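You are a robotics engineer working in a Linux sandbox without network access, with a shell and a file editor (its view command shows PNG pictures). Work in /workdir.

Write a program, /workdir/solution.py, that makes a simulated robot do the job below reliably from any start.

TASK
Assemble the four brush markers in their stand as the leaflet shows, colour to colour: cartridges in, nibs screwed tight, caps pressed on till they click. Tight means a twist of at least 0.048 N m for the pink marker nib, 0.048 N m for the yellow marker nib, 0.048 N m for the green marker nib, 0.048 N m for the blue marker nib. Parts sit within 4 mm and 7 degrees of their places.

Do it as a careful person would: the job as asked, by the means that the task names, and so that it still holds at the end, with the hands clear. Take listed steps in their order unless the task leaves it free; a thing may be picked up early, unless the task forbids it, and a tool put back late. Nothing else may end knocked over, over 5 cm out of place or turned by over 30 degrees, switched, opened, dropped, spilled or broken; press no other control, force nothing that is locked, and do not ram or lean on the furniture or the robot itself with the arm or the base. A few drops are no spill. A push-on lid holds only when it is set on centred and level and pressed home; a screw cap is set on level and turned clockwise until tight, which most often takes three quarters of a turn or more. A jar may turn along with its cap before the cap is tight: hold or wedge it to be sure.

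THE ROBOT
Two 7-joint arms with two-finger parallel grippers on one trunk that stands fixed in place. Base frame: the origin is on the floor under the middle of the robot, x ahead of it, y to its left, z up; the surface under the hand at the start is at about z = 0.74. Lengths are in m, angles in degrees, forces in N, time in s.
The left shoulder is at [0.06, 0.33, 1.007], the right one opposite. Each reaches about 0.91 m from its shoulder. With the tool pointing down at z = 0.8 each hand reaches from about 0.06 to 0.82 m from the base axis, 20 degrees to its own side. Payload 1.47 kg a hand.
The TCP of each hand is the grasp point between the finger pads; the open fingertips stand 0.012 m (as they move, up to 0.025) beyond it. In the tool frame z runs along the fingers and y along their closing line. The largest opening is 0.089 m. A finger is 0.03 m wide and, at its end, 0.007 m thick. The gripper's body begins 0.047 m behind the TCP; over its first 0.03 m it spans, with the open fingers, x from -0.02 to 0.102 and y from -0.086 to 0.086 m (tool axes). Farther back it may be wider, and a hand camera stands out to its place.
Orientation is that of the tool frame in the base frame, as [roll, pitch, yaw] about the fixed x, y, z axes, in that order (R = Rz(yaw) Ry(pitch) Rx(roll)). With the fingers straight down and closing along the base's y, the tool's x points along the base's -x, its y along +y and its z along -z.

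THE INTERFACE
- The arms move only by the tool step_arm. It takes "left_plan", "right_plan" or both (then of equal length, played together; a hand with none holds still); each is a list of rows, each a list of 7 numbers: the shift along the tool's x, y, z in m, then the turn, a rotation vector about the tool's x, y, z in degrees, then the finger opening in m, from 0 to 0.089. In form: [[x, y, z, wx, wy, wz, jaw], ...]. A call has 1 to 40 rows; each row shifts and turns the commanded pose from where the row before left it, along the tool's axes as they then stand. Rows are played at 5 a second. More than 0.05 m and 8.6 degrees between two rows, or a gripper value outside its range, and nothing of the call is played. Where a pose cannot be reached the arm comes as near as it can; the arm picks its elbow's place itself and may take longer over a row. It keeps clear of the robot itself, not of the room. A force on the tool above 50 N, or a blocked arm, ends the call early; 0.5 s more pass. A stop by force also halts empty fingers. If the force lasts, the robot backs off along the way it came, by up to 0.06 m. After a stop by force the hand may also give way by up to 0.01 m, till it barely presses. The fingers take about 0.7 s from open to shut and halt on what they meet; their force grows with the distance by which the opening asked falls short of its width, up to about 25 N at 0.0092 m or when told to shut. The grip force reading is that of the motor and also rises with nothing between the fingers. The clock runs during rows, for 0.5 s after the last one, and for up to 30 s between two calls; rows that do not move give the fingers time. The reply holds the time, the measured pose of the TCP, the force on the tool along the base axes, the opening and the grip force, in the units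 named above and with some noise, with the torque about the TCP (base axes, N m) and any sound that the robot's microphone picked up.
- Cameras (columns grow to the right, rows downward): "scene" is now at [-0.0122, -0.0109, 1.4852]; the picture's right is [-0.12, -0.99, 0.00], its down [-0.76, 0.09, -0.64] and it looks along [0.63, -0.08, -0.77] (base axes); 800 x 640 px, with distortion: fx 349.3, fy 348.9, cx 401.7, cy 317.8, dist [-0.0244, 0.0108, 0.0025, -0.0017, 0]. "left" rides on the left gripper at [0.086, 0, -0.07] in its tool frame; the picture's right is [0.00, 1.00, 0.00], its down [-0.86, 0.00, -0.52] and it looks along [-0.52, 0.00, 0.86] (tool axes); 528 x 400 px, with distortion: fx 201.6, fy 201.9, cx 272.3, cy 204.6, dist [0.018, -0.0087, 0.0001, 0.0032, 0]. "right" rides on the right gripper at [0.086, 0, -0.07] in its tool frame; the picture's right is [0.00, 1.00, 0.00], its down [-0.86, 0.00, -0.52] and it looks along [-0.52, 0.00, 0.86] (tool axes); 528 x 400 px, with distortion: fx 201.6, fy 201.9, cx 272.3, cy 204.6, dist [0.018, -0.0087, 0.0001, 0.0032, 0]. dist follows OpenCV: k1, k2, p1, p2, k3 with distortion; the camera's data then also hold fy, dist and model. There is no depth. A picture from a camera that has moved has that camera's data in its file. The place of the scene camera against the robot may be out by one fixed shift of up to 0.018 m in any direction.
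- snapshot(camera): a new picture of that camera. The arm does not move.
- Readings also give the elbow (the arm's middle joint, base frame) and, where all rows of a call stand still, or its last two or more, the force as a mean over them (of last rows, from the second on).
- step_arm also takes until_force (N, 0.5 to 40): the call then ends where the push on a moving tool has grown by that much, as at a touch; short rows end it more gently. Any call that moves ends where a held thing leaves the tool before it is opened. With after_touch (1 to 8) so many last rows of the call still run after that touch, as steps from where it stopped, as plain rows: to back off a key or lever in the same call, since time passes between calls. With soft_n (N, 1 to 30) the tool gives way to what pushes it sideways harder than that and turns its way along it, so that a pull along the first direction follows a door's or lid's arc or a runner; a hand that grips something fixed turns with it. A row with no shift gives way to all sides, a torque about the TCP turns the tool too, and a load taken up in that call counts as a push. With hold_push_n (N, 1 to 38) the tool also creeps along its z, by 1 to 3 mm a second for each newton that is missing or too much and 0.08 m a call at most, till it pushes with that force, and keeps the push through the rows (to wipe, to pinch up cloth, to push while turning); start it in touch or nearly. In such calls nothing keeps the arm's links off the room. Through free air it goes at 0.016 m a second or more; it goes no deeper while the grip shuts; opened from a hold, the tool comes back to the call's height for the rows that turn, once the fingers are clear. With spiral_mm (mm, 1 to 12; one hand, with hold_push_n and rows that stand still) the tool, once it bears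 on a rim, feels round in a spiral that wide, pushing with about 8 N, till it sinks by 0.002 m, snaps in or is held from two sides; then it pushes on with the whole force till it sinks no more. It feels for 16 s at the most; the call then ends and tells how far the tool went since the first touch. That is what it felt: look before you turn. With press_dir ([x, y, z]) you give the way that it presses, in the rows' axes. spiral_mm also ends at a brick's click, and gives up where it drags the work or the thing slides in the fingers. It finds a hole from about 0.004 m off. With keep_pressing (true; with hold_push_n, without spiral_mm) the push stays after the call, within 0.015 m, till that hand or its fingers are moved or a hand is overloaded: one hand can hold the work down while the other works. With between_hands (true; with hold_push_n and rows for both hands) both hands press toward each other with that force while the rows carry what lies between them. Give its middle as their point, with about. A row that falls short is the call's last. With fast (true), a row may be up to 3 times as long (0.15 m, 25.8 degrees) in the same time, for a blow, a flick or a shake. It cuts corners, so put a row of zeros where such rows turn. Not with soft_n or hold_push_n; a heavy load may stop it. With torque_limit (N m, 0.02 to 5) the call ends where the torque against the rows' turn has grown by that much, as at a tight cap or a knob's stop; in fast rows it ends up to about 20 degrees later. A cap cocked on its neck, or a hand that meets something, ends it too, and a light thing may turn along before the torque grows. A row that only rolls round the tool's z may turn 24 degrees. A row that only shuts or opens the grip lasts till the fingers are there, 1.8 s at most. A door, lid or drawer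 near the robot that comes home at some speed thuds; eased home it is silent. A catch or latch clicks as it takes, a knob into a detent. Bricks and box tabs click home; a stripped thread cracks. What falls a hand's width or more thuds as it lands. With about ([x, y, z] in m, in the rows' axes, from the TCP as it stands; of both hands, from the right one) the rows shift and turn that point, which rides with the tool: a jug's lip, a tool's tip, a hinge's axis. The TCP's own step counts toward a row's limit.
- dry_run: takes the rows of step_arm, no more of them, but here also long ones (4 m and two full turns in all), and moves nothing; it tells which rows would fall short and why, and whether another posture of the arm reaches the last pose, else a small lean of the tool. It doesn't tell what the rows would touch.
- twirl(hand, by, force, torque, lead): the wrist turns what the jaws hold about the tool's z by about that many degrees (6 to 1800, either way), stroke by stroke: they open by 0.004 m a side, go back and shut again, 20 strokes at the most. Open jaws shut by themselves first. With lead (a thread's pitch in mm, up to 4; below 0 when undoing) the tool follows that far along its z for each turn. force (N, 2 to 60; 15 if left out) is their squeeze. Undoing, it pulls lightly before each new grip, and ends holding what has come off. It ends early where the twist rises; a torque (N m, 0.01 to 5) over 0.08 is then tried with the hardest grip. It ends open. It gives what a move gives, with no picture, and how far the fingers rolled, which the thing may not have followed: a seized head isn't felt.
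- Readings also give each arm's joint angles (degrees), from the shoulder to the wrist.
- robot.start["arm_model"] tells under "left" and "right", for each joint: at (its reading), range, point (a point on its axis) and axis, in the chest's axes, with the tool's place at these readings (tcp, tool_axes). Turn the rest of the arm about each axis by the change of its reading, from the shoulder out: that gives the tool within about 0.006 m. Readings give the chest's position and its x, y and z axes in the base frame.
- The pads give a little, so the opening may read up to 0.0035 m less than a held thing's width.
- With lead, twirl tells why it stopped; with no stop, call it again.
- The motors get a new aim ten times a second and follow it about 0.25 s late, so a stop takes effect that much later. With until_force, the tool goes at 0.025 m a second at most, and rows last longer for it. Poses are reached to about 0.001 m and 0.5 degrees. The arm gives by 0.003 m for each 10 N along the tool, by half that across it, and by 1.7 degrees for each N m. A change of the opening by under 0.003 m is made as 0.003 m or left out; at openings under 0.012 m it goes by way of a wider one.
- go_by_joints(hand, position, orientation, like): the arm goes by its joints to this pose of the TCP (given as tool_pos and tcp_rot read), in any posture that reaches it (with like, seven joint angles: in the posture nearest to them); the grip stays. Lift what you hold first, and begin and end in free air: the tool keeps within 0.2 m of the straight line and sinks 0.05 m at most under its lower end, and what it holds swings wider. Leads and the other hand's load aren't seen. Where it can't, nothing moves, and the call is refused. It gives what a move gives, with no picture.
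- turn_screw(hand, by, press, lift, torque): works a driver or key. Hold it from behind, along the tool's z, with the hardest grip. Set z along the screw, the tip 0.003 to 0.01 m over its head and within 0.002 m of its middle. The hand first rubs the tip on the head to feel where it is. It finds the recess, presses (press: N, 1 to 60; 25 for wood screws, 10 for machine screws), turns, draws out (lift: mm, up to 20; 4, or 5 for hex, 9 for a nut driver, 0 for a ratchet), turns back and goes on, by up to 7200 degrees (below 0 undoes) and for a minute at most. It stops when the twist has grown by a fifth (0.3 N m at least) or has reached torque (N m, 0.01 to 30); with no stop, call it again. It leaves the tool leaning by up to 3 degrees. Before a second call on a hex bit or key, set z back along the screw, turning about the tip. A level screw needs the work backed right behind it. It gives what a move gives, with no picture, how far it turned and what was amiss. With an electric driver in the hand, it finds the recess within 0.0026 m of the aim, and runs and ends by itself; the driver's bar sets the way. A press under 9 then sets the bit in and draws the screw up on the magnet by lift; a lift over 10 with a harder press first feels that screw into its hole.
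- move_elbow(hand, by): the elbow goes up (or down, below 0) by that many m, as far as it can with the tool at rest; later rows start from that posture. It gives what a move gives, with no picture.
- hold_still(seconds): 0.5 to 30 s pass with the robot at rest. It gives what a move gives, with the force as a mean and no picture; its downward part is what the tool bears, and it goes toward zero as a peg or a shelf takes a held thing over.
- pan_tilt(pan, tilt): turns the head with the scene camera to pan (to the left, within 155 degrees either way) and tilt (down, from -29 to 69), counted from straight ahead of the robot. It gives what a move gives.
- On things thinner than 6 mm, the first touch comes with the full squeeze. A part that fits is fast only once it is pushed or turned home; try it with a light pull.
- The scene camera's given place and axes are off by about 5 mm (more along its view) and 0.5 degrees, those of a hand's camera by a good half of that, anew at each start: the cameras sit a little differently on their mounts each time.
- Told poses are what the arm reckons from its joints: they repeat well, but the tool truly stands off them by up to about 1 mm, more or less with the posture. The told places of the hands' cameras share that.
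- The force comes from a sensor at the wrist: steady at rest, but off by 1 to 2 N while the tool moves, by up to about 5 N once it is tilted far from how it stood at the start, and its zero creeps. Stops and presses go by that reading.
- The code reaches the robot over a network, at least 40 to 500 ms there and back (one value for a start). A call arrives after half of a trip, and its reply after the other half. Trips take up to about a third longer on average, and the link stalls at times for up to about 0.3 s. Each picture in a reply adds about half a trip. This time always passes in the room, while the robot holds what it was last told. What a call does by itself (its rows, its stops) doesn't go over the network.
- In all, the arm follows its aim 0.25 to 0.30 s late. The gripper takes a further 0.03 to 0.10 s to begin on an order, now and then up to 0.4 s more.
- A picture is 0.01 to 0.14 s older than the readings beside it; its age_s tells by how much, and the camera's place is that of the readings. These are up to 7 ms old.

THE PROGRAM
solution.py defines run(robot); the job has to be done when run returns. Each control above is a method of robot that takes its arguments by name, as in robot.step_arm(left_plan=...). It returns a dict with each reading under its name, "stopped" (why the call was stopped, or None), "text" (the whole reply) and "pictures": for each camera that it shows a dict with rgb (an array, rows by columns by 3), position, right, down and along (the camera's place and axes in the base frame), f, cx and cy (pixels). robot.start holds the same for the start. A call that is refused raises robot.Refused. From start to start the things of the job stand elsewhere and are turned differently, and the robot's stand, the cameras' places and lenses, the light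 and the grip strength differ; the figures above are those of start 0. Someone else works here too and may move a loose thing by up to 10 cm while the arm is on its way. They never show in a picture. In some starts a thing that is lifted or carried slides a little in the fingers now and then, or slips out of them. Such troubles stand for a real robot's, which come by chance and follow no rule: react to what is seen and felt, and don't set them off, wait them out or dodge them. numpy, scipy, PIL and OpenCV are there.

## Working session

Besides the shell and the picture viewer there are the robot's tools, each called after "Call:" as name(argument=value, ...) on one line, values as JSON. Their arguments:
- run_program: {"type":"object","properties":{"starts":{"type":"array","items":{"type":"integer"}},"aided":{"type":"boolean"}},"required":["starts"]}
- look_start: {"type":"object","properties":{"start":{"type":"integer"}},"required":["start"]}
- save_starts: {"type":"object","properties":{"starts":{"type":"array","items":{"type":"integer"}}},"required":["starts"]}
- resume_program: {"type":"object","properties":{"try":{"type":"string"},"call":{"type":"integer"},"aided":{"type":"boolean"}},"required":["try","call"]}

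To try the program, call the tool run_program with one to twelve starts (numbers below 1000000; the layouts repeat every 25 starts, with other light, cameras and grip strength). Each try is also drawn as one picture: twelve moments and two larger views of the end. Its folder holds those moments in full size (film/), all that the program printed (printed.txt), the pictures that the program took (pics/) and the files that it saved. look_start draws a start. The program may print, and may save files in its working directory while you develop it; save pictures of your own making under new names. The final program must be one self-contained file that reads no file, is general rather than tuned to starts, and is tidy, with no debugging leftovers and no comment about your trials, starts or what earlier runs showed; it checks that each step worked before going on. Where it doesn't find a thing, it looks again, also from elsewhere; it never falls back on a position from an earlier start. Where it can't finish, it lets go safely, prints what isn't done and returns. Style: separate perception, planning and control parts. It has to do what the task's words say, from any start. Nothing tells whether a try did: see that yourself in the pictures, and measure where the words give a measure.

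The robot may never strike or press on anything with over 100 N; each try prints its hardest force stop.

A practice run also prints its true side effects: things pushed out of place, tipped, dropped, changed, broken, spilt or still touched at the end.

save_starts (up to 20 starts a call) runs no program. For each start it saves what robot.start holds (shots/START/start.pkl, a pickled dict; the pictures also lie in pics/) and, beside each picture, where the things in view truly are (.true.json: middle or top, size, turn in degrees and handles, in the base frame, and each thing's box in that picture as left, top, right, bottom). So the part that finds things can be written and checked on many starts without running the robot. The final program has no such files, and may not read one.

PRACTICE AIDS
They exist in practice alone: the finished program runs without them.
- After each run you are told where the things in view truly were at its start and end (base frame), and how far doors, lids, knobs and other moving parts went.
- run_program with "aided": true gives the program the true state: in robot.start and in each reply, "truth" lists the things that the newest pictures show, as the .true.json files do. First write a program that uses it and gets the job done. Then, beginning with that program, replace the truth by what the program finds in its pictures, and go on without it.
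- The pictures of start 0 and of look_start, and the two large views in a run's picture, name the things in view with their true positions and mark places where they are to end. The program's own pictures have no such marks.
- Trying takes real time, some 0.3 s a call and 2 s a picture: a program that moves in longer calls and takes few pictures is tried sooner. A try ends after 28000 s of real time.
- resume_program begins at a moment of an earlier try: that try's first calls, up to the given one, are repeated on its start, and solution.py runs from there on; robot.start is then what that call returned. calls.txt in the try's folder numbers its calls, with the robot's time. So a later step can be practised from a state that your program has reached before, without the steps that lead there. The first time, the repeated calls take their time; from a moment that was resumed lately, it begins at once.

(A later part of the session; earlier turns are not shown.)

```bash
cd /workdir; cat src/10_model.py src/20_perception.py
```

```text
"""Assemble four brush markers in their stand: barrels, cartridges, nibs, caps.

The file has five parts: the shapes of the things and of the hand, perception,
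planning, control, and the job that ties them together. Lengths are in metres
and angles in degrees; a pose is a 4 x 4 matrix in the base frame.
"""
import collections
import contextlib
import functools
import itertools
from dataclasses import dataclass, field, replace

import cv2
import numpy as np
from scipy import ndimage
from scipy.spatial.transform import Rotation

# =============================================================================
# Geometry and shapes
# =============================================================================

MM = 0.001
UP = np.array([0.0, 0.0, 1.0])
HANDS = ("left", "right")
COLOURS = ("pink", "yellow", "green", "blue")

TABLE_Z = 0.74
STAND_SIZE = np.array([260, 96, 38]) * MM
STAND_TOP = TABLE_Z + STAND_SIZE[2]
HOLE_DEPTH = 26 * MM
HOLE_FLOOR = STAND_TOP - HOLE_DEPTH
HOLE_RADIUS = 10.25 * MM
HOLES = np.array([(x, 8, 0) for x in (-96, -32, 32, 96)]) * MM
LABELS = HOLES - np.array([0, 40.5, 0]) * MM
BOARD_SIZE = np.array([300, 260]) * MM
SOCKET_BOARD_TOP, STUD_BOARD_TOP = TABLE_Z + 20 * MM, TABLE_Z + 9 * MM
STUDS = np.array([(x, y, 0) for x in (-60, 55) for y in (-90, -30, 30, 90)]) * MM
STUD_RADIUS, STUD_HEIGHT = 5.5 * MM, 7 * MM
LEAFLET_WIDTH, LEAFLET_SLANT, LEAFLET_LEAN = 0.42, 0.31, 23.0


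class Setback(Exception):
    """A step did not work out; the job may try it again."""


class Slide(Setback):
    """A part has moved in the fingers and has to be taken anew."""


def unit(v):
    v = np.asarray(v, float)
    return v / np.linalg.norm(v, axis=-1, keepdims=True)


def dot(a, b):
    return np.sum(a * b, axis=-1)


def heading(azimuth):
    a = np.radians(azimuth)
    return np.stack([np.cos(a), np.sin(a), np.zeros_like(a)], axis=-1)


def azimuth_of(v):
    return np.degrees(np.arctan2(v[..., 1], v[..., 0]))


def angle_between(a, b):
    return np.degrees(np.arccos(np.clip(dot(unit(a), unit(b)), -1, 1)))


def turn(vector):
    """Rotation matrix of a rotation vector."""
    return Rotation.from_rotvec(vector, degrees=True).as_matrix()


def frame(z, x):
    """Axes with the given z, and with x as near to the given one as can be."""
    z, x = np.broadcast_arrays(unit(z), np.asarray(x, float))
    x = unit(x - z * dot(x, z)[..., None])
    return np.stack([x, np.cross(z, x), z], axis=-1)


def leaning(azimuth, tilt):
    """Tool axes with the fingers tilted from straight down toward an azimuth, camera uppermost."""
    out, t = heading(azimuth), np.radians(tilt)[..., None]
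    return frame(out * np.sin(t) - UP * np.cos(t), out * np.cos(t) + UP * np.sin(t))


def make_pose(position, axes=np.eye(3)):
    position, axes = np.asarray(position, float), np.asarray(axes, float)
    pose = np.zeros(np.broadcast_shapes(position.shape[:-1], axes.shape[:-2]) + (4, 4))
    pose[..., :3, :3], pose[..., :3, 3], pose[..., 3, 3] = axes, position, 1
    return pose


def shifted(pose, vector):
    return make_pose(pose[..., :3, 3] + vector, pose[..., :3, :3])


def transform(pose, points):
    """Points (n, 3) given in the frame of one pose or of many, in the outer frame."""
    return points @ np.swapaxes(pose[..., :3, :3], -1, -2) + pose[..., None, :3, 3]


class Box:
    def __init__(self, pose, size):
        self.pose, self.half = pose, np.asarray(size, float) / 2
        self.centre, self.bound = pose[:3, 3], np.linalg.norm(self.half)

    @classmethod
    def between(cls, low, high):
        low, high = np.asarray(low, float), np.asarray(high, float)
        return cls(make_pose((low + high) / 2), np.abs(high - low))

    def placed(self, pose):
        return Box(pose @ self.pose, 2 * self.half)

    def distance(self, points):
        out = np.abs((points - self.centre) @ self.pose[:3, :3]) - self.half
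        return np.linalg.norm(np.maximum(out, 0), axis=-1) + np.minimum(out.max(axis=-1), 0)

    def skin(self, spacing):
        """Points on the faces, no farther apart than the spacing."""
        ticks = [np.linspace(-1, 1, int(np.ceil(2 * h / spacing)) + 1) for h in self.half]
        grid = np.array(list(itertools.product(*ticks)))
        return transform(self.pose, grid[np.abs(grid).max(axis=1) == 1] * self.half)


class Rod:
    def __init__(self, start, end, radius):
        self.centre, self.axis = (start + end) / 2, unit(end - start)
        self.half, self.radius = np.linalg.norm(end - start) / 2, radius
        self.bound = np.hypot(self.half, radius)

    def distance(self, points):
        v = points - self.centre
        along = v @ self.axis
        across = np.sqrt(np.maximum(dot(v, v) - along ** 2, 0)) - self.radius
        along = np.abs(along) - self.half
        outside = np.hypot(np.maximum(along, 0), np.maximum(across, 0))
        return outside + np.minimum(np.maximum(along, across), 0)


class Ball:
    def __init__(self, centre, radius):
        self.centre, self.bound = centre, radius

    def distance(self, points):
        return np.linalg.norm(points - self.centre, axis=-1) - self.bound


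@dataclass(frozen=True, eq=False)
class Kind:
    """A solid of revolution. Stations count along its axis from its foot, the end that goes in first."""
    name: str
    sections: np.ndarray    # rows of (first station, last station, first radius, last radius)
    bands: np.ndarray       # rows of the stations between which it is not of its own colour
    handles: int = 1        # by how many of its sections, counted from the foot, the fingers can take it

    @property
    def length(self):
        return self.sections[-1, 1]

    @property
    def radius(self):
        return self.sections[0, 2]

    @property
    def shank(self):
        """The length of its first section."""
        return self.sections[0, 1]

    def radius_at(self, stations):
        return np.interp(stations, self.sections[:, :2].ravel(), self.sections[:, 2:].ravel())

    def is_coloured(self, stations, margin=0.0):
        stations = np.asarray(stations)[..., None]
        return np.all((stations < self.bands[:, 0] - margin) | (stations > self.bands[:, 1] + margin), axis=-1)

    def topped(self, upper, station):
        """What shows of it with another part's foot at a station: a thin part goes into it, a wide one over it."""
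        cut = station if upper.radius >= self.radius else self.length
        sections = [(s0, min(s1, cut), r0, r1) for s0, s1, r0, r1 in self.sections if s0 < cut]
        sections += [(max(s0 + station, cut), s1 + station, r0, r1) for s0, s1, r0, r1 in upper.sections]
        bands = [band for band in self.bands if band[0] < cut]
        bands += [band for band in upper.bands + station if band[0] > cut]
        return Kind("marker", np.array(sections), np.array(bands))


def define_kind(name, sections, bands, handles=1):
    return Kind(name, np.array(sections) * MM, np.array(bands) * MM, handles)


BARREL = define_kind("barrel", [(0, 75, 9.75, 9.75), (75, 83, 7.5, 7.5)], bands=[(53, 73)])
CARTRIDGE = define_kind("cartridge", [(0, 62, 5.25, 5.25)], bands=[(1.5, 8), (54, 60.5)])
NIB = define_kind("nib", [(0, 26, 9.75, 9.75), (26, 34, 6.75, 6.75), (34, 41, 6.75, 3.5),
                          (41, 47, 3.3, 3.2), (47, 59, 3.2, 0.5)], bands=[(40.5, 44.5)], handles=2)
CAP = define_kind("cap", [(0, 43, 9.9, 9.25)], bands=[(2.5, 6)])
KINDS = (BARREL, CARTRIDGE, NIB, CAP)
ENDS = -1   # the handle of a part that is held end to end


@dataclass(frozen=True, eq=False)
class Step:
    """A step of the leaflet. Heights count from the floor of the stand's hole to the foot of the part."""
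    name: str
    kind: Kind              # the part that it adds or works on
    shape: Kind             # the marker after the step
    mouth: float = 0.0      # above this the part can touch nothing
    narrows: float = 0.0    # from here down it has to be centred
    inside: float = 0.0     # if it stops below this it is in, even if it has slid a little in the fingers
    end: float = 0.0        # here the fingers let it go
    play: float = 1.5 * MM  # from this far off it still finds its way


def define_steps():
    filled = BARREL.topped(CARTRIDGE, 36 * MM)
    tight = filled.topped(NIB, 76 * MM)
    capped = tight.topped(CAP, 102 * MM)
    return (Step("barrel in the stand", BARREL, BARREL, 26 * MM, 26 * MM, 16 * MM, 0.0),
            Step("cartridge in", CARTRIDGE, filled, 83 * MM, 83 * MM, 66 * MM, 52 * MM),
            Step("nib set on", NIB, filled.topped(NIB, 81.5 * MM), 98 * MM, 86 * MM, 91 * MM, 81.5 * MM),
            Step("nib screwed tight", NIB, tight, end=76 * MM),
            Step("cap set on", CAP, capped, 135 * MM, 110 * MM, 118 * MM, 102 * MM, play=3 * MM),
            Step("cap pressed home", CAP, capped, end=102 * MM))


STEPS = SET_BARREL, SET_CARTRIDGE, SET_NIB, TIGHTEN, SET_CAP, PRESS_CAP = define_steps()


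@dataclass(frozen=True, eq=False)
class Part:
    kind: Kind
    colour: str
    foot: np.ndarray
    axis: np.ndarray
    handle: int = 0     # the section by which the fingers take it, or ENDS

    def __str__(self):
        return f"{self.colour} {self.kind.name}"

    def at(self, stations):
        return self.foot + np.multiply.outer(stations, self.axis)

    @property
    def middle(self):
        return self.at(self.kind.length / 2)

    @property
    def width(self):
        """The opening of the fingers that hold it."""
        return self.kind.length if self.handle == ENDS else 2 * self.kind.sections[self.handle, 2]

    @property
    def tilt(self):
        return angle_between(self.axis, UP)

    @property
    def lowest(self):
        sink = self.kind.sections[:, 2:].ravel() * np.sqrt(max(0.0, 1 - self.axis[2] ** 2))
        return (self.at(self.kind.sections[:, :2].ravel())[:, 2] - sink).min()

    @property
    def is_lying(self):
        return 45 < self.tilt < 135

    def moved(self, vector):
        return replace(self, foot=self.foot + vector)

    def reversed(self):
        return replace(self, foot=self.at(self.kind.length), axis=-self.axis)

    def placed(self, pose):
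        return replace(self, foot=pose[:3, :3] @ self.foot + pose[:3, 3], axis=pose[:3, :3] @ self.axis)

    def solids(self):
        return [Rod(self.at(s0), self.at(s1), max(r0, r1)) for s0, s1, r0, r1 in self.kind.sections]


@dataclass(eq=False)
class Stand:
    """The stand. Its x runs along the row of holes and its y from the labels to the holes."""
    pose: np.ndarray    # of the middle of its top face
    order: tuple        # the colours of the labels along x

    def hole(self, colour):
        return transform(self.pose, HOLES)[self.order.index(colour)]

    @staticmethod
    def corners():
        return slab(STAND_SIZE).skin(1.0)

    def solid(self):
        return slab(STAND_SIZE).placed(self.pose)


@dataclass(eq=False)
class Board:
    """A board on which parts are laid out: a thick one with sockets or a thin one with studs."""
    pose: np.ndarray    # of the middle of its top face
    studded: bool

    @property
    def size(self):
        return np.array([*BOARD_SIZE, self.pose[2, 3] - TABLE_Z])

    def corners(self):
        return slab(self.size).skin(1.0)

    def solid(self):
        return slab(self.size).placed(self.pose)

    def studs(self):
        feet = transform(self.pose, STUDS) if self.studded else []
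        return [Rod(foot, foot + STUD_HEIGHT * UP, STUD_RADIUS) for foot in feet]


@dataclass(eq=False)
class Leaflet:
    """The leaflet, which stands on the table and leans back."""
    pose: np.ndarray    # of the middle of its lower edge, with x to the back

    @staticmethod
    def corners(lowest=0.0):
        """Those of its face in its own frame, from so far up its slope."""
        corners = [(0, side * LEAFLET_WIDTH / 2, z) for side in (-1, 1) for z in (lowest, LEAFLET_SLANT)]
        return corners @ turn([0, LEAFLET_LEAN, 0]).T

    def solid(self):
        """A box that takes in all that is behind its face."""
        box = Box.between([0, -LEAFLET_WIDTH / 2, -0.1], [0.25, LEAFLET_WIDTH / 2, LEAFLET_SLANT])
        return box.placed(self.pose @ make_pose(np.zeros(3), turn([0, LEAFLET_LEAN, 0])))


def slab(size):
    """A box that hangs under the origin."""
    return Box(make_pose(-UP * size[2] / 2), size)


@dataclass(eq=False)
class Spot:
    """A patch of a part's colour that has not been made out yet."""
    colour: str
    place: np.ndarray
    solids: list


@dataclass(eq=False)
class World:
    """What is known of the table."""
    stand: Stand = None
    leaflet: Leaflet = None
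    boards: list = field(default_factory=list)
    loose: dict = field(default_factory=dict)       # parts by (kind, colour)
    spots: list = field(default_factory=list)
    last_seen: dict = field(default_factory=dict)   # their places, kept when all else is looked at anew
    progress: dict = field(default_factory=lambda: dict.fromkeys(COLOURS, 0))   # steps done for each colour

    def note(self, part):
        self.loose[part.kind, part.colour] = part
        self.last_seen[part.kind, part.colour] = part.middle

    def marker(self, colour, steps=None):
        """The marker as it would stand upright in its hole after so many steps."""
        steps = self.progress[colour] if steps is None else steps
        return Part(STEPS[steps - 1].shape, colour, self.stand.hole(colour) - UP * HOLE_DEPTH, UP)

    def markers(self):
        return [self.marker(colour) for colour in COLOURS if self.progress[colour]]

    def loose_kinds(self, colour):
        built_in = {step.kind for step in STEPS[:self.progress[colour]]}
        return [kind for kind in KINDS if kind not in built_in]

    def ground(self):
        """What parts may lie on. Until the stand is found, all that may be on the table counts as ground."""
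        top = TABLE_Z if self.stand else TABLE_Z + 0.12
        table = Box.between([-0.3, -1.2, TABLE_Z - 0.1], [1.5, 1.2, top])
        return [table] + [thing.solid() for thing in (self.stand, *self.boards) if thing]

    def level_at(self, points):
        """The height of the highest ground under any of the points."""
        low = np.atleast_2d(points) * [1, 1, 0] + UP * (TABLE_Z - MM / 10)
        return max([TABLE_Z] + [box.centre[2] + box.half[2] for box in self.ground() if box.distance(low).min() < MM])

    def has_sockets_at(self, point):
        return abs(self.level_at(point) - SOCKET_BOARD_TOP) < MM

    def things(self):
        """The solids of all that stands or lies on the ground."""
        solids = [solid for part in (*self.loose.values(), *self.markers()) for solid in part.solids()]
        solids += [solid for spot in self.spots for solid in spot.solids]
        solids += [stud for board in self.boards for stud in board.studs()]
        return solids + ([self.leaflet.solid()] if self.leaflet else [])


# The hand, in the tool frame.
JAW_OPEN = 0.089
PAD_HALF_WIDTH = 15.2 * MM
PAD_LENGTH = 39 * MM
CAMERA_POSE = make_pose([0.086, 0, -0.07], frame([-0.517, 0, 0.856], [0, 1, 0]))
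< truncated lines 403-918 >
...that surface."""
    if name not in view.maps:
        low, high = SURFACE_REDNESS[name]
        view.maps[name] = np.clip(0.5 + np.minimum(view.redness - low, high - view.redness) / 0.05, 0, 1)
    return view.maps[name]


def placements(view, name, height, inside, outside, yaws):
    """Level poses, best first, at which one rectangle (x0, x1, y0, y1) shows a surface and others the table."""
    xs, ys = (np.arange(low, high, CELL) for low, high in WORK_AREA.T)
    cells = np.stack(np.meshgrid(xs, ys, [height], indexing="ij"), -1)[:, :, 0]
    own, table = (sample(surface(view, key), view.project(cells)) for key in (name, "table"))
    ticks = np.arange(-60, 61) * CELL
    offsets = np.stack(np.meshgrid(ticks, ticks, indexing="ij"), -1)

    def share(image, rectangles, yaw):
        x, y = np.moveaxis(offsets @ turn(UP * yaw)[:2, :2], -1, 0)
        masks = [(x >= x0) & (x <= x1) & (y >= y0) & (y <= y1) for x0, x1, y0, y1 in rectangles]
        return cv2.filter2D(image, -1, np.float32(np.mean([m / m.sum() for m in masks], axis=0)),
                            borderType=cv2.BORDER_CONSTANT)

    scores = np.array([share(own, [inside], yaw) + share(table, outside, yaw) for yaw in yaws]) / 2
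    while scores.max() > 0.55:
        k, row, column = np.unravel_index(np.argmax(scores), scores.shape)
        yield make_pose(cells[row, column], turn(UP * yaws[k]))
        scores[:, np.linalg.norm(cells - cells[row, column], axis=-1) < 0.2] = 0


def slab_placements(view, name, size, height):
    x, y = np.asarray(size[:2]) / 2
    near, far = 6 * MM, 22 * MM + height - TABLE_Z
    rim = [(x + near, x + far, -y, y), (-x - far, -x - near, -y, y),
           (-x, x, y + near, y + far), (-x, x, -y - far, -y - near)]
    return placements(view, name, height, (-x, x, -y, y), rim, np.arange(-90, 90, 4))


def fit_on_table(views, corners, pose, reaches, spread=(15, 15)):
    return fit_outline(views, OnTable(corners), pose, [*spread, 0.01, 0.01, 0.01, 4], reaches)


def refined(views, thing, reaches=(6, 4, 2, 2), spread=(15, 15)):
    """A board or the leaflet as the views show it; as it was if they show too little of it."""
    fit = fit_on_table(views, thing.corners(), thing.pose, reaches, spread)
    return replace(thing, pose=fit.pose) if fit.support > 0.4 and fit.found > 60 else thing


def find_stand(view, known):
    """The stand, with the order of the colours read from its labels; or None. A known one has not been turned round."""
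    patch = np.array([(x, y, 0) for x in (-10, 0, 10) for y in (-3, 0, 3)]) * MM

    def label_shares(stand):
        pixels = view.project(transform(stand.pose, LABELS[:, None] + patch))
        return np.array([sample(paint(view, colour), label).mean() for colour, label in zip(stand.order, pixels)])

    for rough in slab_placements(view, "wood", STAND_SIZE, STAND_TOP):
        fitted = fit_on_table([view], Stand.corners(), rough, (6, 4, 2, 2)).pose
        stands = [Stand(pose, order) for pose in (fitted, fitted @ make_pose(np.zeros(3), turn(UP * 180)))
                  for order in itertools.permutations(COLOURS)
                  if not known or (order == known.order and pose[:3, 0] @ known.pose[:3, 0] > 0)]
        best = max(stands, key=lambda stand: label_shares(stand).sum())
        if np.sum(label_shares(best) > 0.3) >= (2 if known else 3):
            return best
    return None


def find_boards(view, known):
    """The boards. The one with studs shows them as dark dots, but so do sockets once their parts are gone."""
    light = view.rgb.max(axis=2)
    dots = 1 - ndimage.minimum_filter(light, 7) / (cv2.medianBlur(np.uint8(light.clip(0, 255)), 15) + 1.0)
    boards = []
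    for rough in itertools.islice(slab_placements(view, "pale", BOARD_SIZE, STUD_BOARD_TOP), 2):
        board = refined([view], Board(rough, True))
        pixels = view.project(transform(board.pose, STUDS))
        coloured = np.max([sample(cv2.dilate(paint(view, c), np.ones((7, 7))), pixels) for c in COLOURS], axis=0)
        studded = [other.studded for other in known if np.linalg.norm(other.pose[:3, 3] - board.pose[:3, 3]) < 0.15]
        if not (studded[0] if studded else np.sum((sample(dots, pixels) > 0.25) & (coloured < 0.3)) >= 2):
            raised = shifted(board.pose, (SOCKET_BOARD_TOP - STUD_BOARD_TOP) * UP)
            board = refined([view], Board(raised, False))
        boards.append(board)
    return boards


def find_leaflet(view):
    y = LEAFLET_WIDTH / 2
    rim = [(-0.02, -0.004, -y, y), (0, 0.05, y + 0.01, y + 0.05), (0, 0.05, -y - 0.05, -y - 0.01)]
    for rough in placements(view, "pale", TABLE_Z, (0.004, 0.03, -y, y), rim, np.arange(-40, 41, 4)):
        fit = fit_on_table([view], Leaflet.corners(), rough, (6, 4, 2, 2))
        if fit.support > 0.25:
            return Leaflet(fit.pose)
    return None


def blank_out_fixtures(view, world):
    """Take the leaflet's prints, the labels and the markers in the stand out of a view's colours."""
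    prints = hull_mask(view, [transform(world.leaflet.pose, Leaflet.corners(13 * MM))] if world.leaflet else [], 2)
    patch = np.array([(x, y, 0) for x in (-25, 25) for y in (-11, 11)]) * MM
    for colour, label in zip(world.stand.order, LABELS):
        pieces = [transform(world.stand.pose, label + patch)]
        if world.progress[colour]:
            pieces += [corners for corners, _, _ in slices_of(world.marker(colour))]
        view.fixed[colour] = np.uint8(prints | hull_mask(view, pieces, 4))
        paint(view, colour)[view.fixed[colour] > 0] = 0


def find_spots(view, world):
    """The patches of the parts' colours on the table, the boards and the stand that no known part accounts for."""
    blank_out_fixtures(view, world)
    light = view.rgb.mean(axis=2)
    lit = light > 0.4 * np.percentile(light, 75)
    ground = np.float32(lit) * np.maximum(surface(view, "table"), surface(view, "pale"))
    ground[hull_mask(view, [world.stand.solid().skin(1.0)], 0)] = 1
    least_area = 30 * MM ** 2 * (view.focus[0] / (view.origin[2] - TABLE_Z)) ** 2
    spots = []
    for colour in COLOURS:
        patches = unexplained(view, colour, world.loose.values(), 0.35)
        for pixels in blobs(cv2.morphologyEx(np.uint8(patches), cv2.MORPH_CLOSE, np.ones((7, 3))), least_area):
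            middle = pixels.mean(axis=0)
            around = middle + circle(1.0)[:, :2] * (np.ptp(pixels, axis=0) / 2 + 5)
            rough = view.on_plane(middle, SOCKET_BOARD_TOP + 20 * MM)[0]
            level, height = world.level_at(rough), (70 if world.has_sockets_at(rough) else 25) * MM
            place = view.on_plane(middle, level + height / 2)[0]
            if sample(ground, around).mean() > 0.5 and np.all((WORK_AREA[0] < place[:2]) & (place[:2] < WORK_AREA[1])):
                solid = Rod(place - UP * height / 2, place + UP * height / 2, 18 * MM)
                spots.append(Spot(colour, place, [solid] if level < STAND_TOP - MM else []))
    return spots


def note_scene(view, world):
    """Take what is known of the table anew from a view of all of it; tells whether it shows the stand."""
    stand = find_stand(view, world.stand)
    if stand:
        if not world.stand or np.abs(transform(world.stand.pose, HOLES) - transform(stand.pose, HOLES)).max() > 15 * MM:
            world.stand = stand     # else the close look that was had of it tells more
        world.leaflet = find_leaflet(view) or world.leaflet
        world.boards, world.loose = find_boards(view, world.boards), {}
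        world.spots = find_spots(view, world)
    return bool(stand)


# --- Close looks with a hand's camera ----------------------------------------

LOOK_RADIUS = 0.085     # how far from the place looked at a pair of views shows all


def measure_stand(views, stand):
    """The stand's pose from its outline and then from its holes; or None."""
    rough = fit_on_table(views, Stand.corners(), stand.pose, (24, 12, 6, 3))
    fit = fit_outline(views, Holes(HOLES), rough.pose, [5, 5, 0.05, 0.01, 0.01, 2], (5, 3, 2, 2))
    best = fit if fit.support > 0.5 else rough if rough.support > 0.4 else None
    return best and replace(stand, pose=best.pose)


def rested(part, world):
    """A part that seems to rest on the ground or in a socket, set exactly there."""
    level = world.level_at(part.at(np.linspace(0.2, 0.8, 3) * part.kind.shank))
    if part.tilt < 5 and world.has_sockets_at(part.foot) and part.lowest < level - SOCKET_DEPTH / 2:
        level -= SOCKET_DEPTH
    gap = part.lowest - level
    return part.moved(-UP * gap) if abs(np.sin(np.radians(2 * part.tilt))) < 0.17 and abs(gap) < 6 * MM else part


def right_way_up(views, part):
    """A standing cap as its upper end shows it: the open end is dark in the middle. Other parts stay as they are."""
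    if part.kind is not CAP or part.is_lying:
        return part
    top = part.middle + UP * CAP.length / 2
    middle, rim = (np.median([sample(view.rgb.sum(axis=2), view.project(top + circle(radius))) for view in views])
                   for radius in (4 * MM, 8.3 * MM))
    return part if (middle < 0.65 * rim) == (part.axis[2] < 0) else part.reversed()


def note_parts(views, place, world):
    """Bring what is known of the loose parts round a place up to date; gives the parts that were seen well."""
    def is_near(point, reach=LOOK_RADIUS):
        return np.linalg.norm((point - place)[:2]) < reach

    world.boards = [refined(views, board, (10, 6, 3, 2)) for board in world.boards]
    world.leaflet = world.leaflet and refined(views, world.leaflet, (14, 8, 3, 2), spread=(15, 0.01))
    world.loose = {key: part for key, part in world.loose.items() if not is_near(part.middle)}
    world.spots = [spot for spot in world.spots if not is_near(spot.place)]
    for view in views:
        blank_out_fixtures(view, world)
    found = []
    for colour in COLOURS:
        sightings = find_parts(views, colour, world, lambda p: is_near(p, 1.4 * LOOK_RADIUS))
        parts = [right_way_up(views, rested(s.part, world)) for s in sightings
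                 if s.seen > 0.9 and is_near(s.part.middle, 1.2 * LOOK_RADIUS)]
        for part in parts:
            world.note(part)
        found += parts
        for pixels in blobs(unexplained(views[0], colour, [*world.loose.values(), *(s.part for s in sightings)]), 60):
            rough = views[0].on_plane(pixels.mean(axis=0), STUD_BOARD_TOP + 10 * MM)[0]
            level, height = world.level_at(rough), (70 if world.has_sockets_at(rough) else 22) * MM
            (x, y), size, angle = cv2.minAreaRect(np.float32(views[0].on_plane(pixels, level + 10 * MM)[:, :2]))
            middle = np.array([x, y, level + height / 2])
            if is_near(middle):
                world.spots.append(Spot(colour, middle, [Box(make_pose(middle, turn(UP * angle)), [*size, height])]))
    return found


def note_strays(views, world):
    """Take note of loose parts that have come to lie or to stand on top of the stand."""
    stand = world.stand.solid()
    for view in views:
        blank_out_fixtures(view, world)
    for colour in COLOURS:
        for sighting in find_parts(views, colour, world, lambda point: stand.distance(point) < 0.12):
            if is_on_stand(sighting.part, world):
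                world.note(rested(sighting.part, world))


def measure_again(view, part, sunk):
    """A part from one close view, with its height taken as known; None if it isn't there.

    A part that is partly hidden, but seems not to have moved, is taken to be where it was.
    """
    spread = [0.1, 4, 4, 4, 0.2, 1] if part.is_lying else [4, 4, 0.1, 0.1, 0.1, 1]
    sighting = measure_part([view], part, spread, sunk, (8, 5, 3, 2, 2))
    moved = np.linalg.norm(sighting.part.middle - part.middle)
    if sighting.seen > 0.4 and sighting.quality > 0.55 and moved < 7 * MM:
        return sighting.part
    return part if sighting.seen > 0.4 and sighting.quality > 0.3 and moved < 4 * MM else None


def measure_slide(views, load):
    """From views given in the tool frame: how a part lies in the fingers if it has plainly slid, else None."""
    for view in views:
        view.clear[cv2.GaussianBlur(view.rgb, (0, 0), 1).max(axis=2) < 30] = 0     # too dark to show a colour
    side, pivot = np.array([0.0, 1.0, 0.0]), UP * (fingertip(load.width) - 12 * MM)
    across = np.cross(side, unit(load.middle - views[0].origin))
    slides = [load.placed(make_pose(pivot + across * shift, turn(side * angle)) @ make_pose(-pivot))
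              for shift in np.arange(-20, 21, 2.5) * MM for angle in range(-40, 41, 10)]
    gains = np.array([compare(views, part).gain for part in slides]) / (len(views) * part_mask(views[0], load, 0).sum())
    ends = views[0].project(np.array([part.at(np.array([0, load.kind.length])) for part in (load, *slides)]))
    slight = np.linalg.norm(ends[1:] - ends[0], axis=-1).max(axis=1) <= 7
    return slides[np.argmax(gains)] if gains.max() - gains[slight].max() > 0.075 else None


def measure_marker(views, marker):
    """The sighting of a marker that stands in its hole, where it may lean a little."""
    return measure_part(views, marker, [3, 3, 0.4, 0.4, 0.4, 1], HOLE_DEPTH, (7, 5, 3, 2, 2))


def measure_nib(views, nib):
    """A nib on its barrel, seen from above, with its height taken as known; None if it isn't there."""
    sighting = measure_part(views, nib, [4, 4, 2, 0.2, 0.2, 1], reaches=(8, 5, 3, 2, 2))
    shift = sighting.part.at(NIB.shank / 2) - nib.at(NIB.shank / 2)
    return nib.moved(shift * [1, 1, 0]) if sighting.quality > 0.55 else None


def measure_hole(views, hole):
    """The middle of one of the stand's holes from a guess, which holds if the hand hides it; None if it isn't there."""
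    fit = fit_outline(views, Holes([np.zeros(3)]), make_pose(hole), [4, 4, 0.3, 0.01, 0.01, 0.01], (6, 4, 2, 2))
    return hole if fit.expected < 40 else fit.pose[:3, 3] if fit.support > 0.5 else None


def measure_aim(views, world, step, colour):
    """The point on which a step's part has to be centred; None if its hole or its marker isn't there."""
    if step is SET_BARREL:
        stands = (measure_stand(views, world.stand), world.stand)
        holes = (measure_hole(views, stand.hole(colour)) for stand in stands if stand)
        return next((hole for hole in holes if hole is not None), None)
    sighting = measure_marker(views, world.marker(colour))
    return sighting.part.at(step.narrows) if sighting.quality > 0.55 and sighting.seen > 0.3 else None


def steps_seen(views, world, colour):
    """How many steps the marker of a colour looks to have been through, but for the last one, which does not show.

    None if the views show neither a marker nor an empty hole.
    """
    sightings = [measure_marker(views, world.marker(colour, steps)) for steps in range(1, len(STEPS))]
    best = max(sightings, key=lambda sighting: sighting.gain)
    if best.quality > 0.55:
        return sightings.index(best) + 1
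    return None if measure_hole(views, world.stand.hole(colour)) is None else 0
```

```bash
cd /workdir; sed -n 395,430p src/10_model.py; sed -n 1,250p src/20_perception.py
```

```text
        return solids + ([self.leaflet.solid()] if self.leaflet else [])


# The hand, in the tool frame.
JAW_OPEN = 0.089
PAD_HALF_WIDTH = 15.2 * MM
PAD_LENGTH = 39 * MM
CAMERA_POSE = make_pose([0.086, 0, -0.07], frame([-0.517, 0, 0.856], [0, 1, 0]))


def fingertip(jaw):
    """How far the fingertips stand beyond the TCP; they swing on 55 mm links."""
    return (55 * np.sqrt(1 - (jaw / 0.110 - 0.149) ** 2) - 30.8) * MM


def finger_boxes(jaw):
    """Per finger: its tip, its pad and the linkage behind, which widens in steps."""
    tip = fingertip(jaw) / MM
    steps = [(15.2, 0, 7, tip, tip - 19), (15.2, 0, 8.5, tip - 19, tip - 39), (17, 2, 26, tip - 39, tip - 50),
             (18, 4, 36, tip - 50, tip - 58), (19, 4, 44, tip - 58, -95)]
    return [[Box.between(np.array([-x, side * (jaw / MM / 2 + y0), z0]) * MM,
                         np.array([x, side * (jaw / MM / 2 + y1), z1]) * MM) for side in (-1, 1)]
            for x, y0, y1, z0, z1 in steps]


PALM = Box.between(np.array([-22, -52, -47]) * MM, np.array([34, 52, -100]) * MM)
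MOTOR = Box.between(np.array([-39, -52, -100]) * MM, np.array([39, 52, -150]) * MM)
CAMERA_BODY = Box.between(np.array([72, -14, -62]) * MM, np.array([103, 14, -95]) * MM)
CAMERA_STALK = Box.between(np.array([34, -8, -85]) * MM, np.array([80, 8, -120]) * MM)


def hand_boxes(jaw):
    return [box for pair in finger_boxes(jaw) for box in pair] + [PALM, MOTOR, CAMERA_BODY, CAMERA_STALK]
# =============================================================================
# Perception
# =============================================================================

TABLE_CHROMA = np.array([-0.15, 0.0, -0.11])    # log of red, green and blue over green, in white light


def camera_pose(picture):
    return make_pose(picture["position"], frame(picture["along"], picture["right"]))


class View:
    """A white-balanced picture with the pose of its camera."""

    def __init__(self, picture, pose, gains=1.0):
        self.pose, self.origin = pose, pose[:3, 3]
        self.rgb = picture["rgb"].astype(np.float32) * np.float32(gains)
        self.focus = np.array([picture["f"], picture.get("fy", picture["f"])])
        self.middle = np.array([picture["cx"], picture["cy"]]) - 0.5
        self.distortion = np.array(picture.get("dist", np.zeros(5)), float)
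        self.clear = np.ones(self.rgb.shape[:2], np.uint8)    # zero where the robot's own hand is in the way
        self.fixed = collections.defaultdict(lambda: np.zeros_like(self.clear))    # where a colour is no loose part's
        self.maps = {}

    def project(self, points):
        local = (points - self.origin) @ self.pose[:3, :3]
        depth = np.maximum(local[..., 2], 0.01)
        x, y = np.clip(local[..., 0] / depth, -2, 2), np.clip(local[..., 1] / depth, -2, 2)
        k1, k2, p1, p2, k3 = self.distortion
        r2 = x * x + y * y
        radial = 1 + r2 * (k1 + np.minimum(r2, 3) * (k2 + r2 * k3))
        bent = np.stack([x * radial + 2 * p1 * x * y + p2 * (r2 + 2 * x * x),
                         y * radial + 2 * p2 * x * y + p1 * (r2 + 2 * y * y)], axis=-1)
        return bent * self.focus + self.middle

    def on_plane(self, pixels, height):
        """Where the rays through the pixels meet a level plane."""
        straight = (np.reshape(pixels, (-1, 1, 2)) - self.middle) / self.focus
        straight = cv2.undistortPoints(straight, np.eye(3), self.distortion).reshape(-1, 2)
        rays = np.column_stack([straight, np.ones(len(straight))]) @ self.pose[:3, :3].T
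        return self.origin + rays * ((height - self.origin[2]) / np.minimum(rays[:, 2:], -1e-3))

    def chroma(self):
        """Log of red over green and of blue over green, which shade does not change."""
        logs = np.log(cv2.GaussianBlur(self.rgb, (0, 0), 0.6) + 5)
        return logs[..., 0] - logs[..., 1], logs[..., 2] - logs[..., 1]

    def redness(self):
        return cv2.GaussianBlur(self.chroma[0], (0, 0), 0.8)


def sample(image, pixels):
    """Bilinear values of an image at pixels of any shape; zero outside it."""
    return ndimage.map_coordinates(image, [pixels[..., 1], pixels[..., 0]], order=1, output=np.float32)


def white_balance(picture):
    """Gains that give the table top, the greenest large surface in view, its own colour."""
    small = cv2.resize(picture["rgb"], None, fx=0.25, fy=0.25, interpolation=cv2.INTER_AREA).reshape(-1, 3)
    small = small[(small.min(axis=1) > 35) & (small.max(axis=1) < 240)]
    logs = np.log(small.astype(float))
    logs -= logs[:, 1:2]
    greenness = -logs[:, 0] - 0.3 * logs[:, 2]
    low, high = np.percentile(greenness, [88, 97])
    return np.exp(TABLE_CHROMA - np.median(logs[(greenness >= low) & (greenness <= high)], axis=0))


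# --- Fitting the outline of a rigid body to edges ----------------------------

def circle(radius, height=0.0, count=32):
    return heading(np.arange(count) * 360 / count) * radius + UP * height


def outline(view, pieces, spacing=1.5):
    """Points round the silhouette of convex pieces, each given by its corners, with outward image normals."""
    hulls = []
    for corners in pieces:
        pixels = view.project(corners)
        order = cv2.convexHull(pixels.astype(np.float32), returnPoints=False).ravel()
        sides = np.roll(pixels[order], -1, axis=0) - pixels[order]
        lengths = np.linalg.norm(sides, axis=1) + 1e-9
        hulls.append((corners[order], pixels[order], sides[:, ::-1] * [1, -1] / lengths[:, None], lengths))
    all_points, all_normals = [], []
    for hull in hulls:
        corners, _, normals, lengths = hull
        ends = np.cumsum(lengths)
        steps = np.arange(spacing / 2, ends[-1], max(spacing, ends[-1] / 400))
        side = np.searchsorted(ends, steps)
        back = ((ends[side] - steps) / lengths[side])[:, None]
        points = corners[side] * back + np.roll(corners, -1, axis=0)[side] * (1 - back)
        beyond = view.project(points) + normals[side]
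        outer = np.ones(len(points), bool)
        for other in hulls:
            if other is not hull:
                outer &= (beyond @ other[2].T - dot(other[1], other[2])).max(axis=1) > 0.3
        all_points.append(points[outer])
        all_normals.append(normals[side][outer])
    return np.vstack(all_points), np.vstack(all_normals)


def find_edges(image, pixels, normals, reach):
    """Offset along each normal at which the image falls most steeply, and by how much per pixel."""
    offsets = np.arange(-reach - 1, reach + 1.01, 0.5)
    profiles = sample(image, pixels[:, None] + offsets[:, None] * normals[:, None])
    falls = ndimage.convolve1d(profiles[:, :-2] - profiles[:, 2:], [0.25, 0.5, 0.25], axis=1, mode="nearest")
    offsets = offsets[1:-1]
    best = 1 + np.argmax((falls * np.exp(-0.5 * (offsets / (1.3 * reach)) ** 2))[:, 1:-1], axis=1)
    before, peak, after = (falls[np.arange(len(best)), best + k] for k in (-1, 0, 1))
    between = 0.5 * (after - before) / np.maximum(2 * peak - before - after, 1e-6)
    return offsets[best] + 0.5 * np.clip(between, -1, 1), np.where(np.abs(between) <= 1, peak, 0)


@dataclass(eq=False)
class Fit:
    pose: np.ndarray
    found: int      # points of the outline at which an edge lies
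    expected: int   # points of the outline that are in view

    @property
    def support(self):
        return self.found / max(self.expected, 1)


def fit_outline(views, body, pose, spread, reaches=(5, 3, 2, 2)):
    """Move a body from a guessed pose until its outline lies on edges in the views.

    The spread says how far the guess may be out: three shifts in mm and three turns, in the body's axes.
    Blur makes all edges seem a little too far in or out; that is fitted along with the pose.
    """
    scale = np.array([MM] * 3 + [np.radians(1)] * 3)
    stiffness = 1 / np.array([*spread, 0.3]) ** 2
    moved = np.zeros(7)
    for reach in reaches:
        slopes, offsets, expected = [], [], 0
        for view in views:
            points, normals = outline(view, [transform(pose, piece) for piece in body.pieces])
            local = (points - pose[:3, 3]) @ pose[:3, :3]
            pixels = view.project(points)
            seen = body.shows(view, local, pixels, normals) & (sample(view.clear, pixels) > 0.99)
            points, normals, local, pixels = points[seen], normals[seen], local[seen], pixels[seen]
            offset, fall = find_edges(body.image(view), pixels, normals, reach)
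            real = body.is_edge(view, pixels + offset[:, None] * normals, normals, fall)
            nudged = view.project(points[:, None] + 1e-4 * pose[:3, :3].T)
            push = dot(nudged - pixels[:, None], normals[:, None]) / 1e-4
            slope = np.column_stack([np.hstack([push, np.cross(local, push)]) * scale, np.ones(len(push))])
            slopes.append(slope[real])
            offsets.append(offset[real])
            expected += len(points)
        slopes, offsets = np.vstack(slopes), np.concatenate(offsets) - moved[6]
        step = np.zeros(7)
        for tolerance in (reach, reach / 2, reach / 3, reach / 4):
            weights = 1 / (1 + ((offsets - slopes @ step) / tolerance) ** 2) ** 2
            step = np.linalg.solve(slopes.T @ (slopes * weights[:, None]) + np.diag(stiffness),
                                   slopes.T @ (offsets * weights) - stiffness * moved)
        pose = pose @ make_pose(step[:3] * MM, turn(step[3:6]))
        moved += step
    return Fit(pose, int(np.sum(np.abs(offsets - slopes @ step) < 0.9)), expected)


class Body:
    """What fit_outline needs: convex pieces, and a mix of red, green and blue that is high on them."""
    pieces, mix, least_fall = (), (0, 0, 0), 5

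    def image(self, view):
        if self.mix not in view.maps:
            view.maps[self.mix] = view.rgb @ np.float32(self.mix)
        return view.maps[self.mix]

    def shows(self, view, points, pixels, normals):
        return np.ones(len(points), bool)

    def is_edge(self, view, pixels, normals, falls):
        return falls > self.least_fall


class Holes(Body):
    """The stand's holes, at the lower rim of their chamfer."""
    mix, least_fall = (-1, 0, 0.4), 8

    def __init__(self, middles):
        self.pieces = [circle(HOLE_RADIUS, -1.5 * MM) + middle for middle in middles]


class OnTable(Body):
    """A pale or wooden thing, which is redder than the table round it."""
    least_fall = 0.012

    def __init__(self, corners):
        self.pieces = [corners]

    def image(self, view):
        return view.redness

    def is_edge(self, view, pixels, normals, falls):
        return (falls > self.least_fall) & (sample(surface(view, "table"), pixels + 3 * normals) > 0.5)


class Fingers(Body):
    """The open fingers in the frame of the hand's camera as it should sit."""
    mix, least_fall = (-0.33, -0.34, -0.33), 10

    def __init__(self, width):
        self.corner = np.array([0, width / 2, fingertip(width)])
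        layers = [((15.1, -14.1), (0.0, 1.0), (-0.3, -39)), ((16.1, -14.1), (2.0, 6.7), (-1.7, -39))]
        self.pieces = [transform(np.linalg.inv(CAMERA_POSE),
                                 (self.corner + np.array(list(itertools.product(*layer))) * MM) * [1, side, 1])
                       for layer in layers for side in (-1, 1)]

    def shows(self, view, points, pixels, normals):
        points = transform(CAMERA_POSE, points)
        points[:, 1] = np.abs(points[:, 1])
        x, y, z = (points - self.corner).T / MM
        pad_without_corners = (y < 0.01) & (z > -30) & ((np.abs(x) < 11) | (z < -5))
        return pad_without_corners | ((y > 2.6) & (z > -17))


def find_camera_mount(pictures, width):
    """The true pose of a hand's camera in the tool frame, from where it sees the fingers; or None."""
    views, fingers = [View(picture, CAMERA_POSE) for picture in pictures], Fingers(width)
    rough = fit_outline(views, fingers, CAMERA_POSE, [8, 8, 8, 0.01, 0.01, 0.01], (16, 10, 5, 3))
    fit = fit_outline(views, fingers, rough.pose, [3, 3, 3, 0.3, 0.3, 0.3], (3, 2, 2))
    return CAMERA_POSE @ np.linalg.inv(fit.pose) @ CAMERA_POSE if fit.support > 0.6 else None


def hull_mask(view, pieces, margin):
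    """The pixels that convex pieces cover, with a margin in pixels."""
    mask = np.zeros(view.clear.shape, np.uint8)
    for corners in pieces:
        cv2.fillConvexPoly(mask, cv2.convexHull(np.int32(view.project(corners) * 8)), 1, shift=3)
    return cv2.dilate(mask, cv2.getStructuringElement(cv2.MORPH_ELLIPSE, (2 * margin + 1,) * 2)) > 0


def hand_view(picture, tool, mount, gains, width):
    """A view of a hand's camera, with the hand itself masked out."""
    view = View(picture, tool @ mount, gains)
    hide_hand(view, tool, width)
    return view


def hide_hand(view, tool, width):
    boxes = [box for pair in finger_boxes(width) for box in pair] + [PALM]
    view.clear[hull_mask(view, [box.placed(tool).skin(1.0) for box in boxes], 2)] = 0


# --- Parts -------------------------------------------------------------------

# For each colour: a mix that is high on it and about nought on the room, and the
# limits a * red chroma + b * blue chroma > c within which a pixel counts as of that colour.
```

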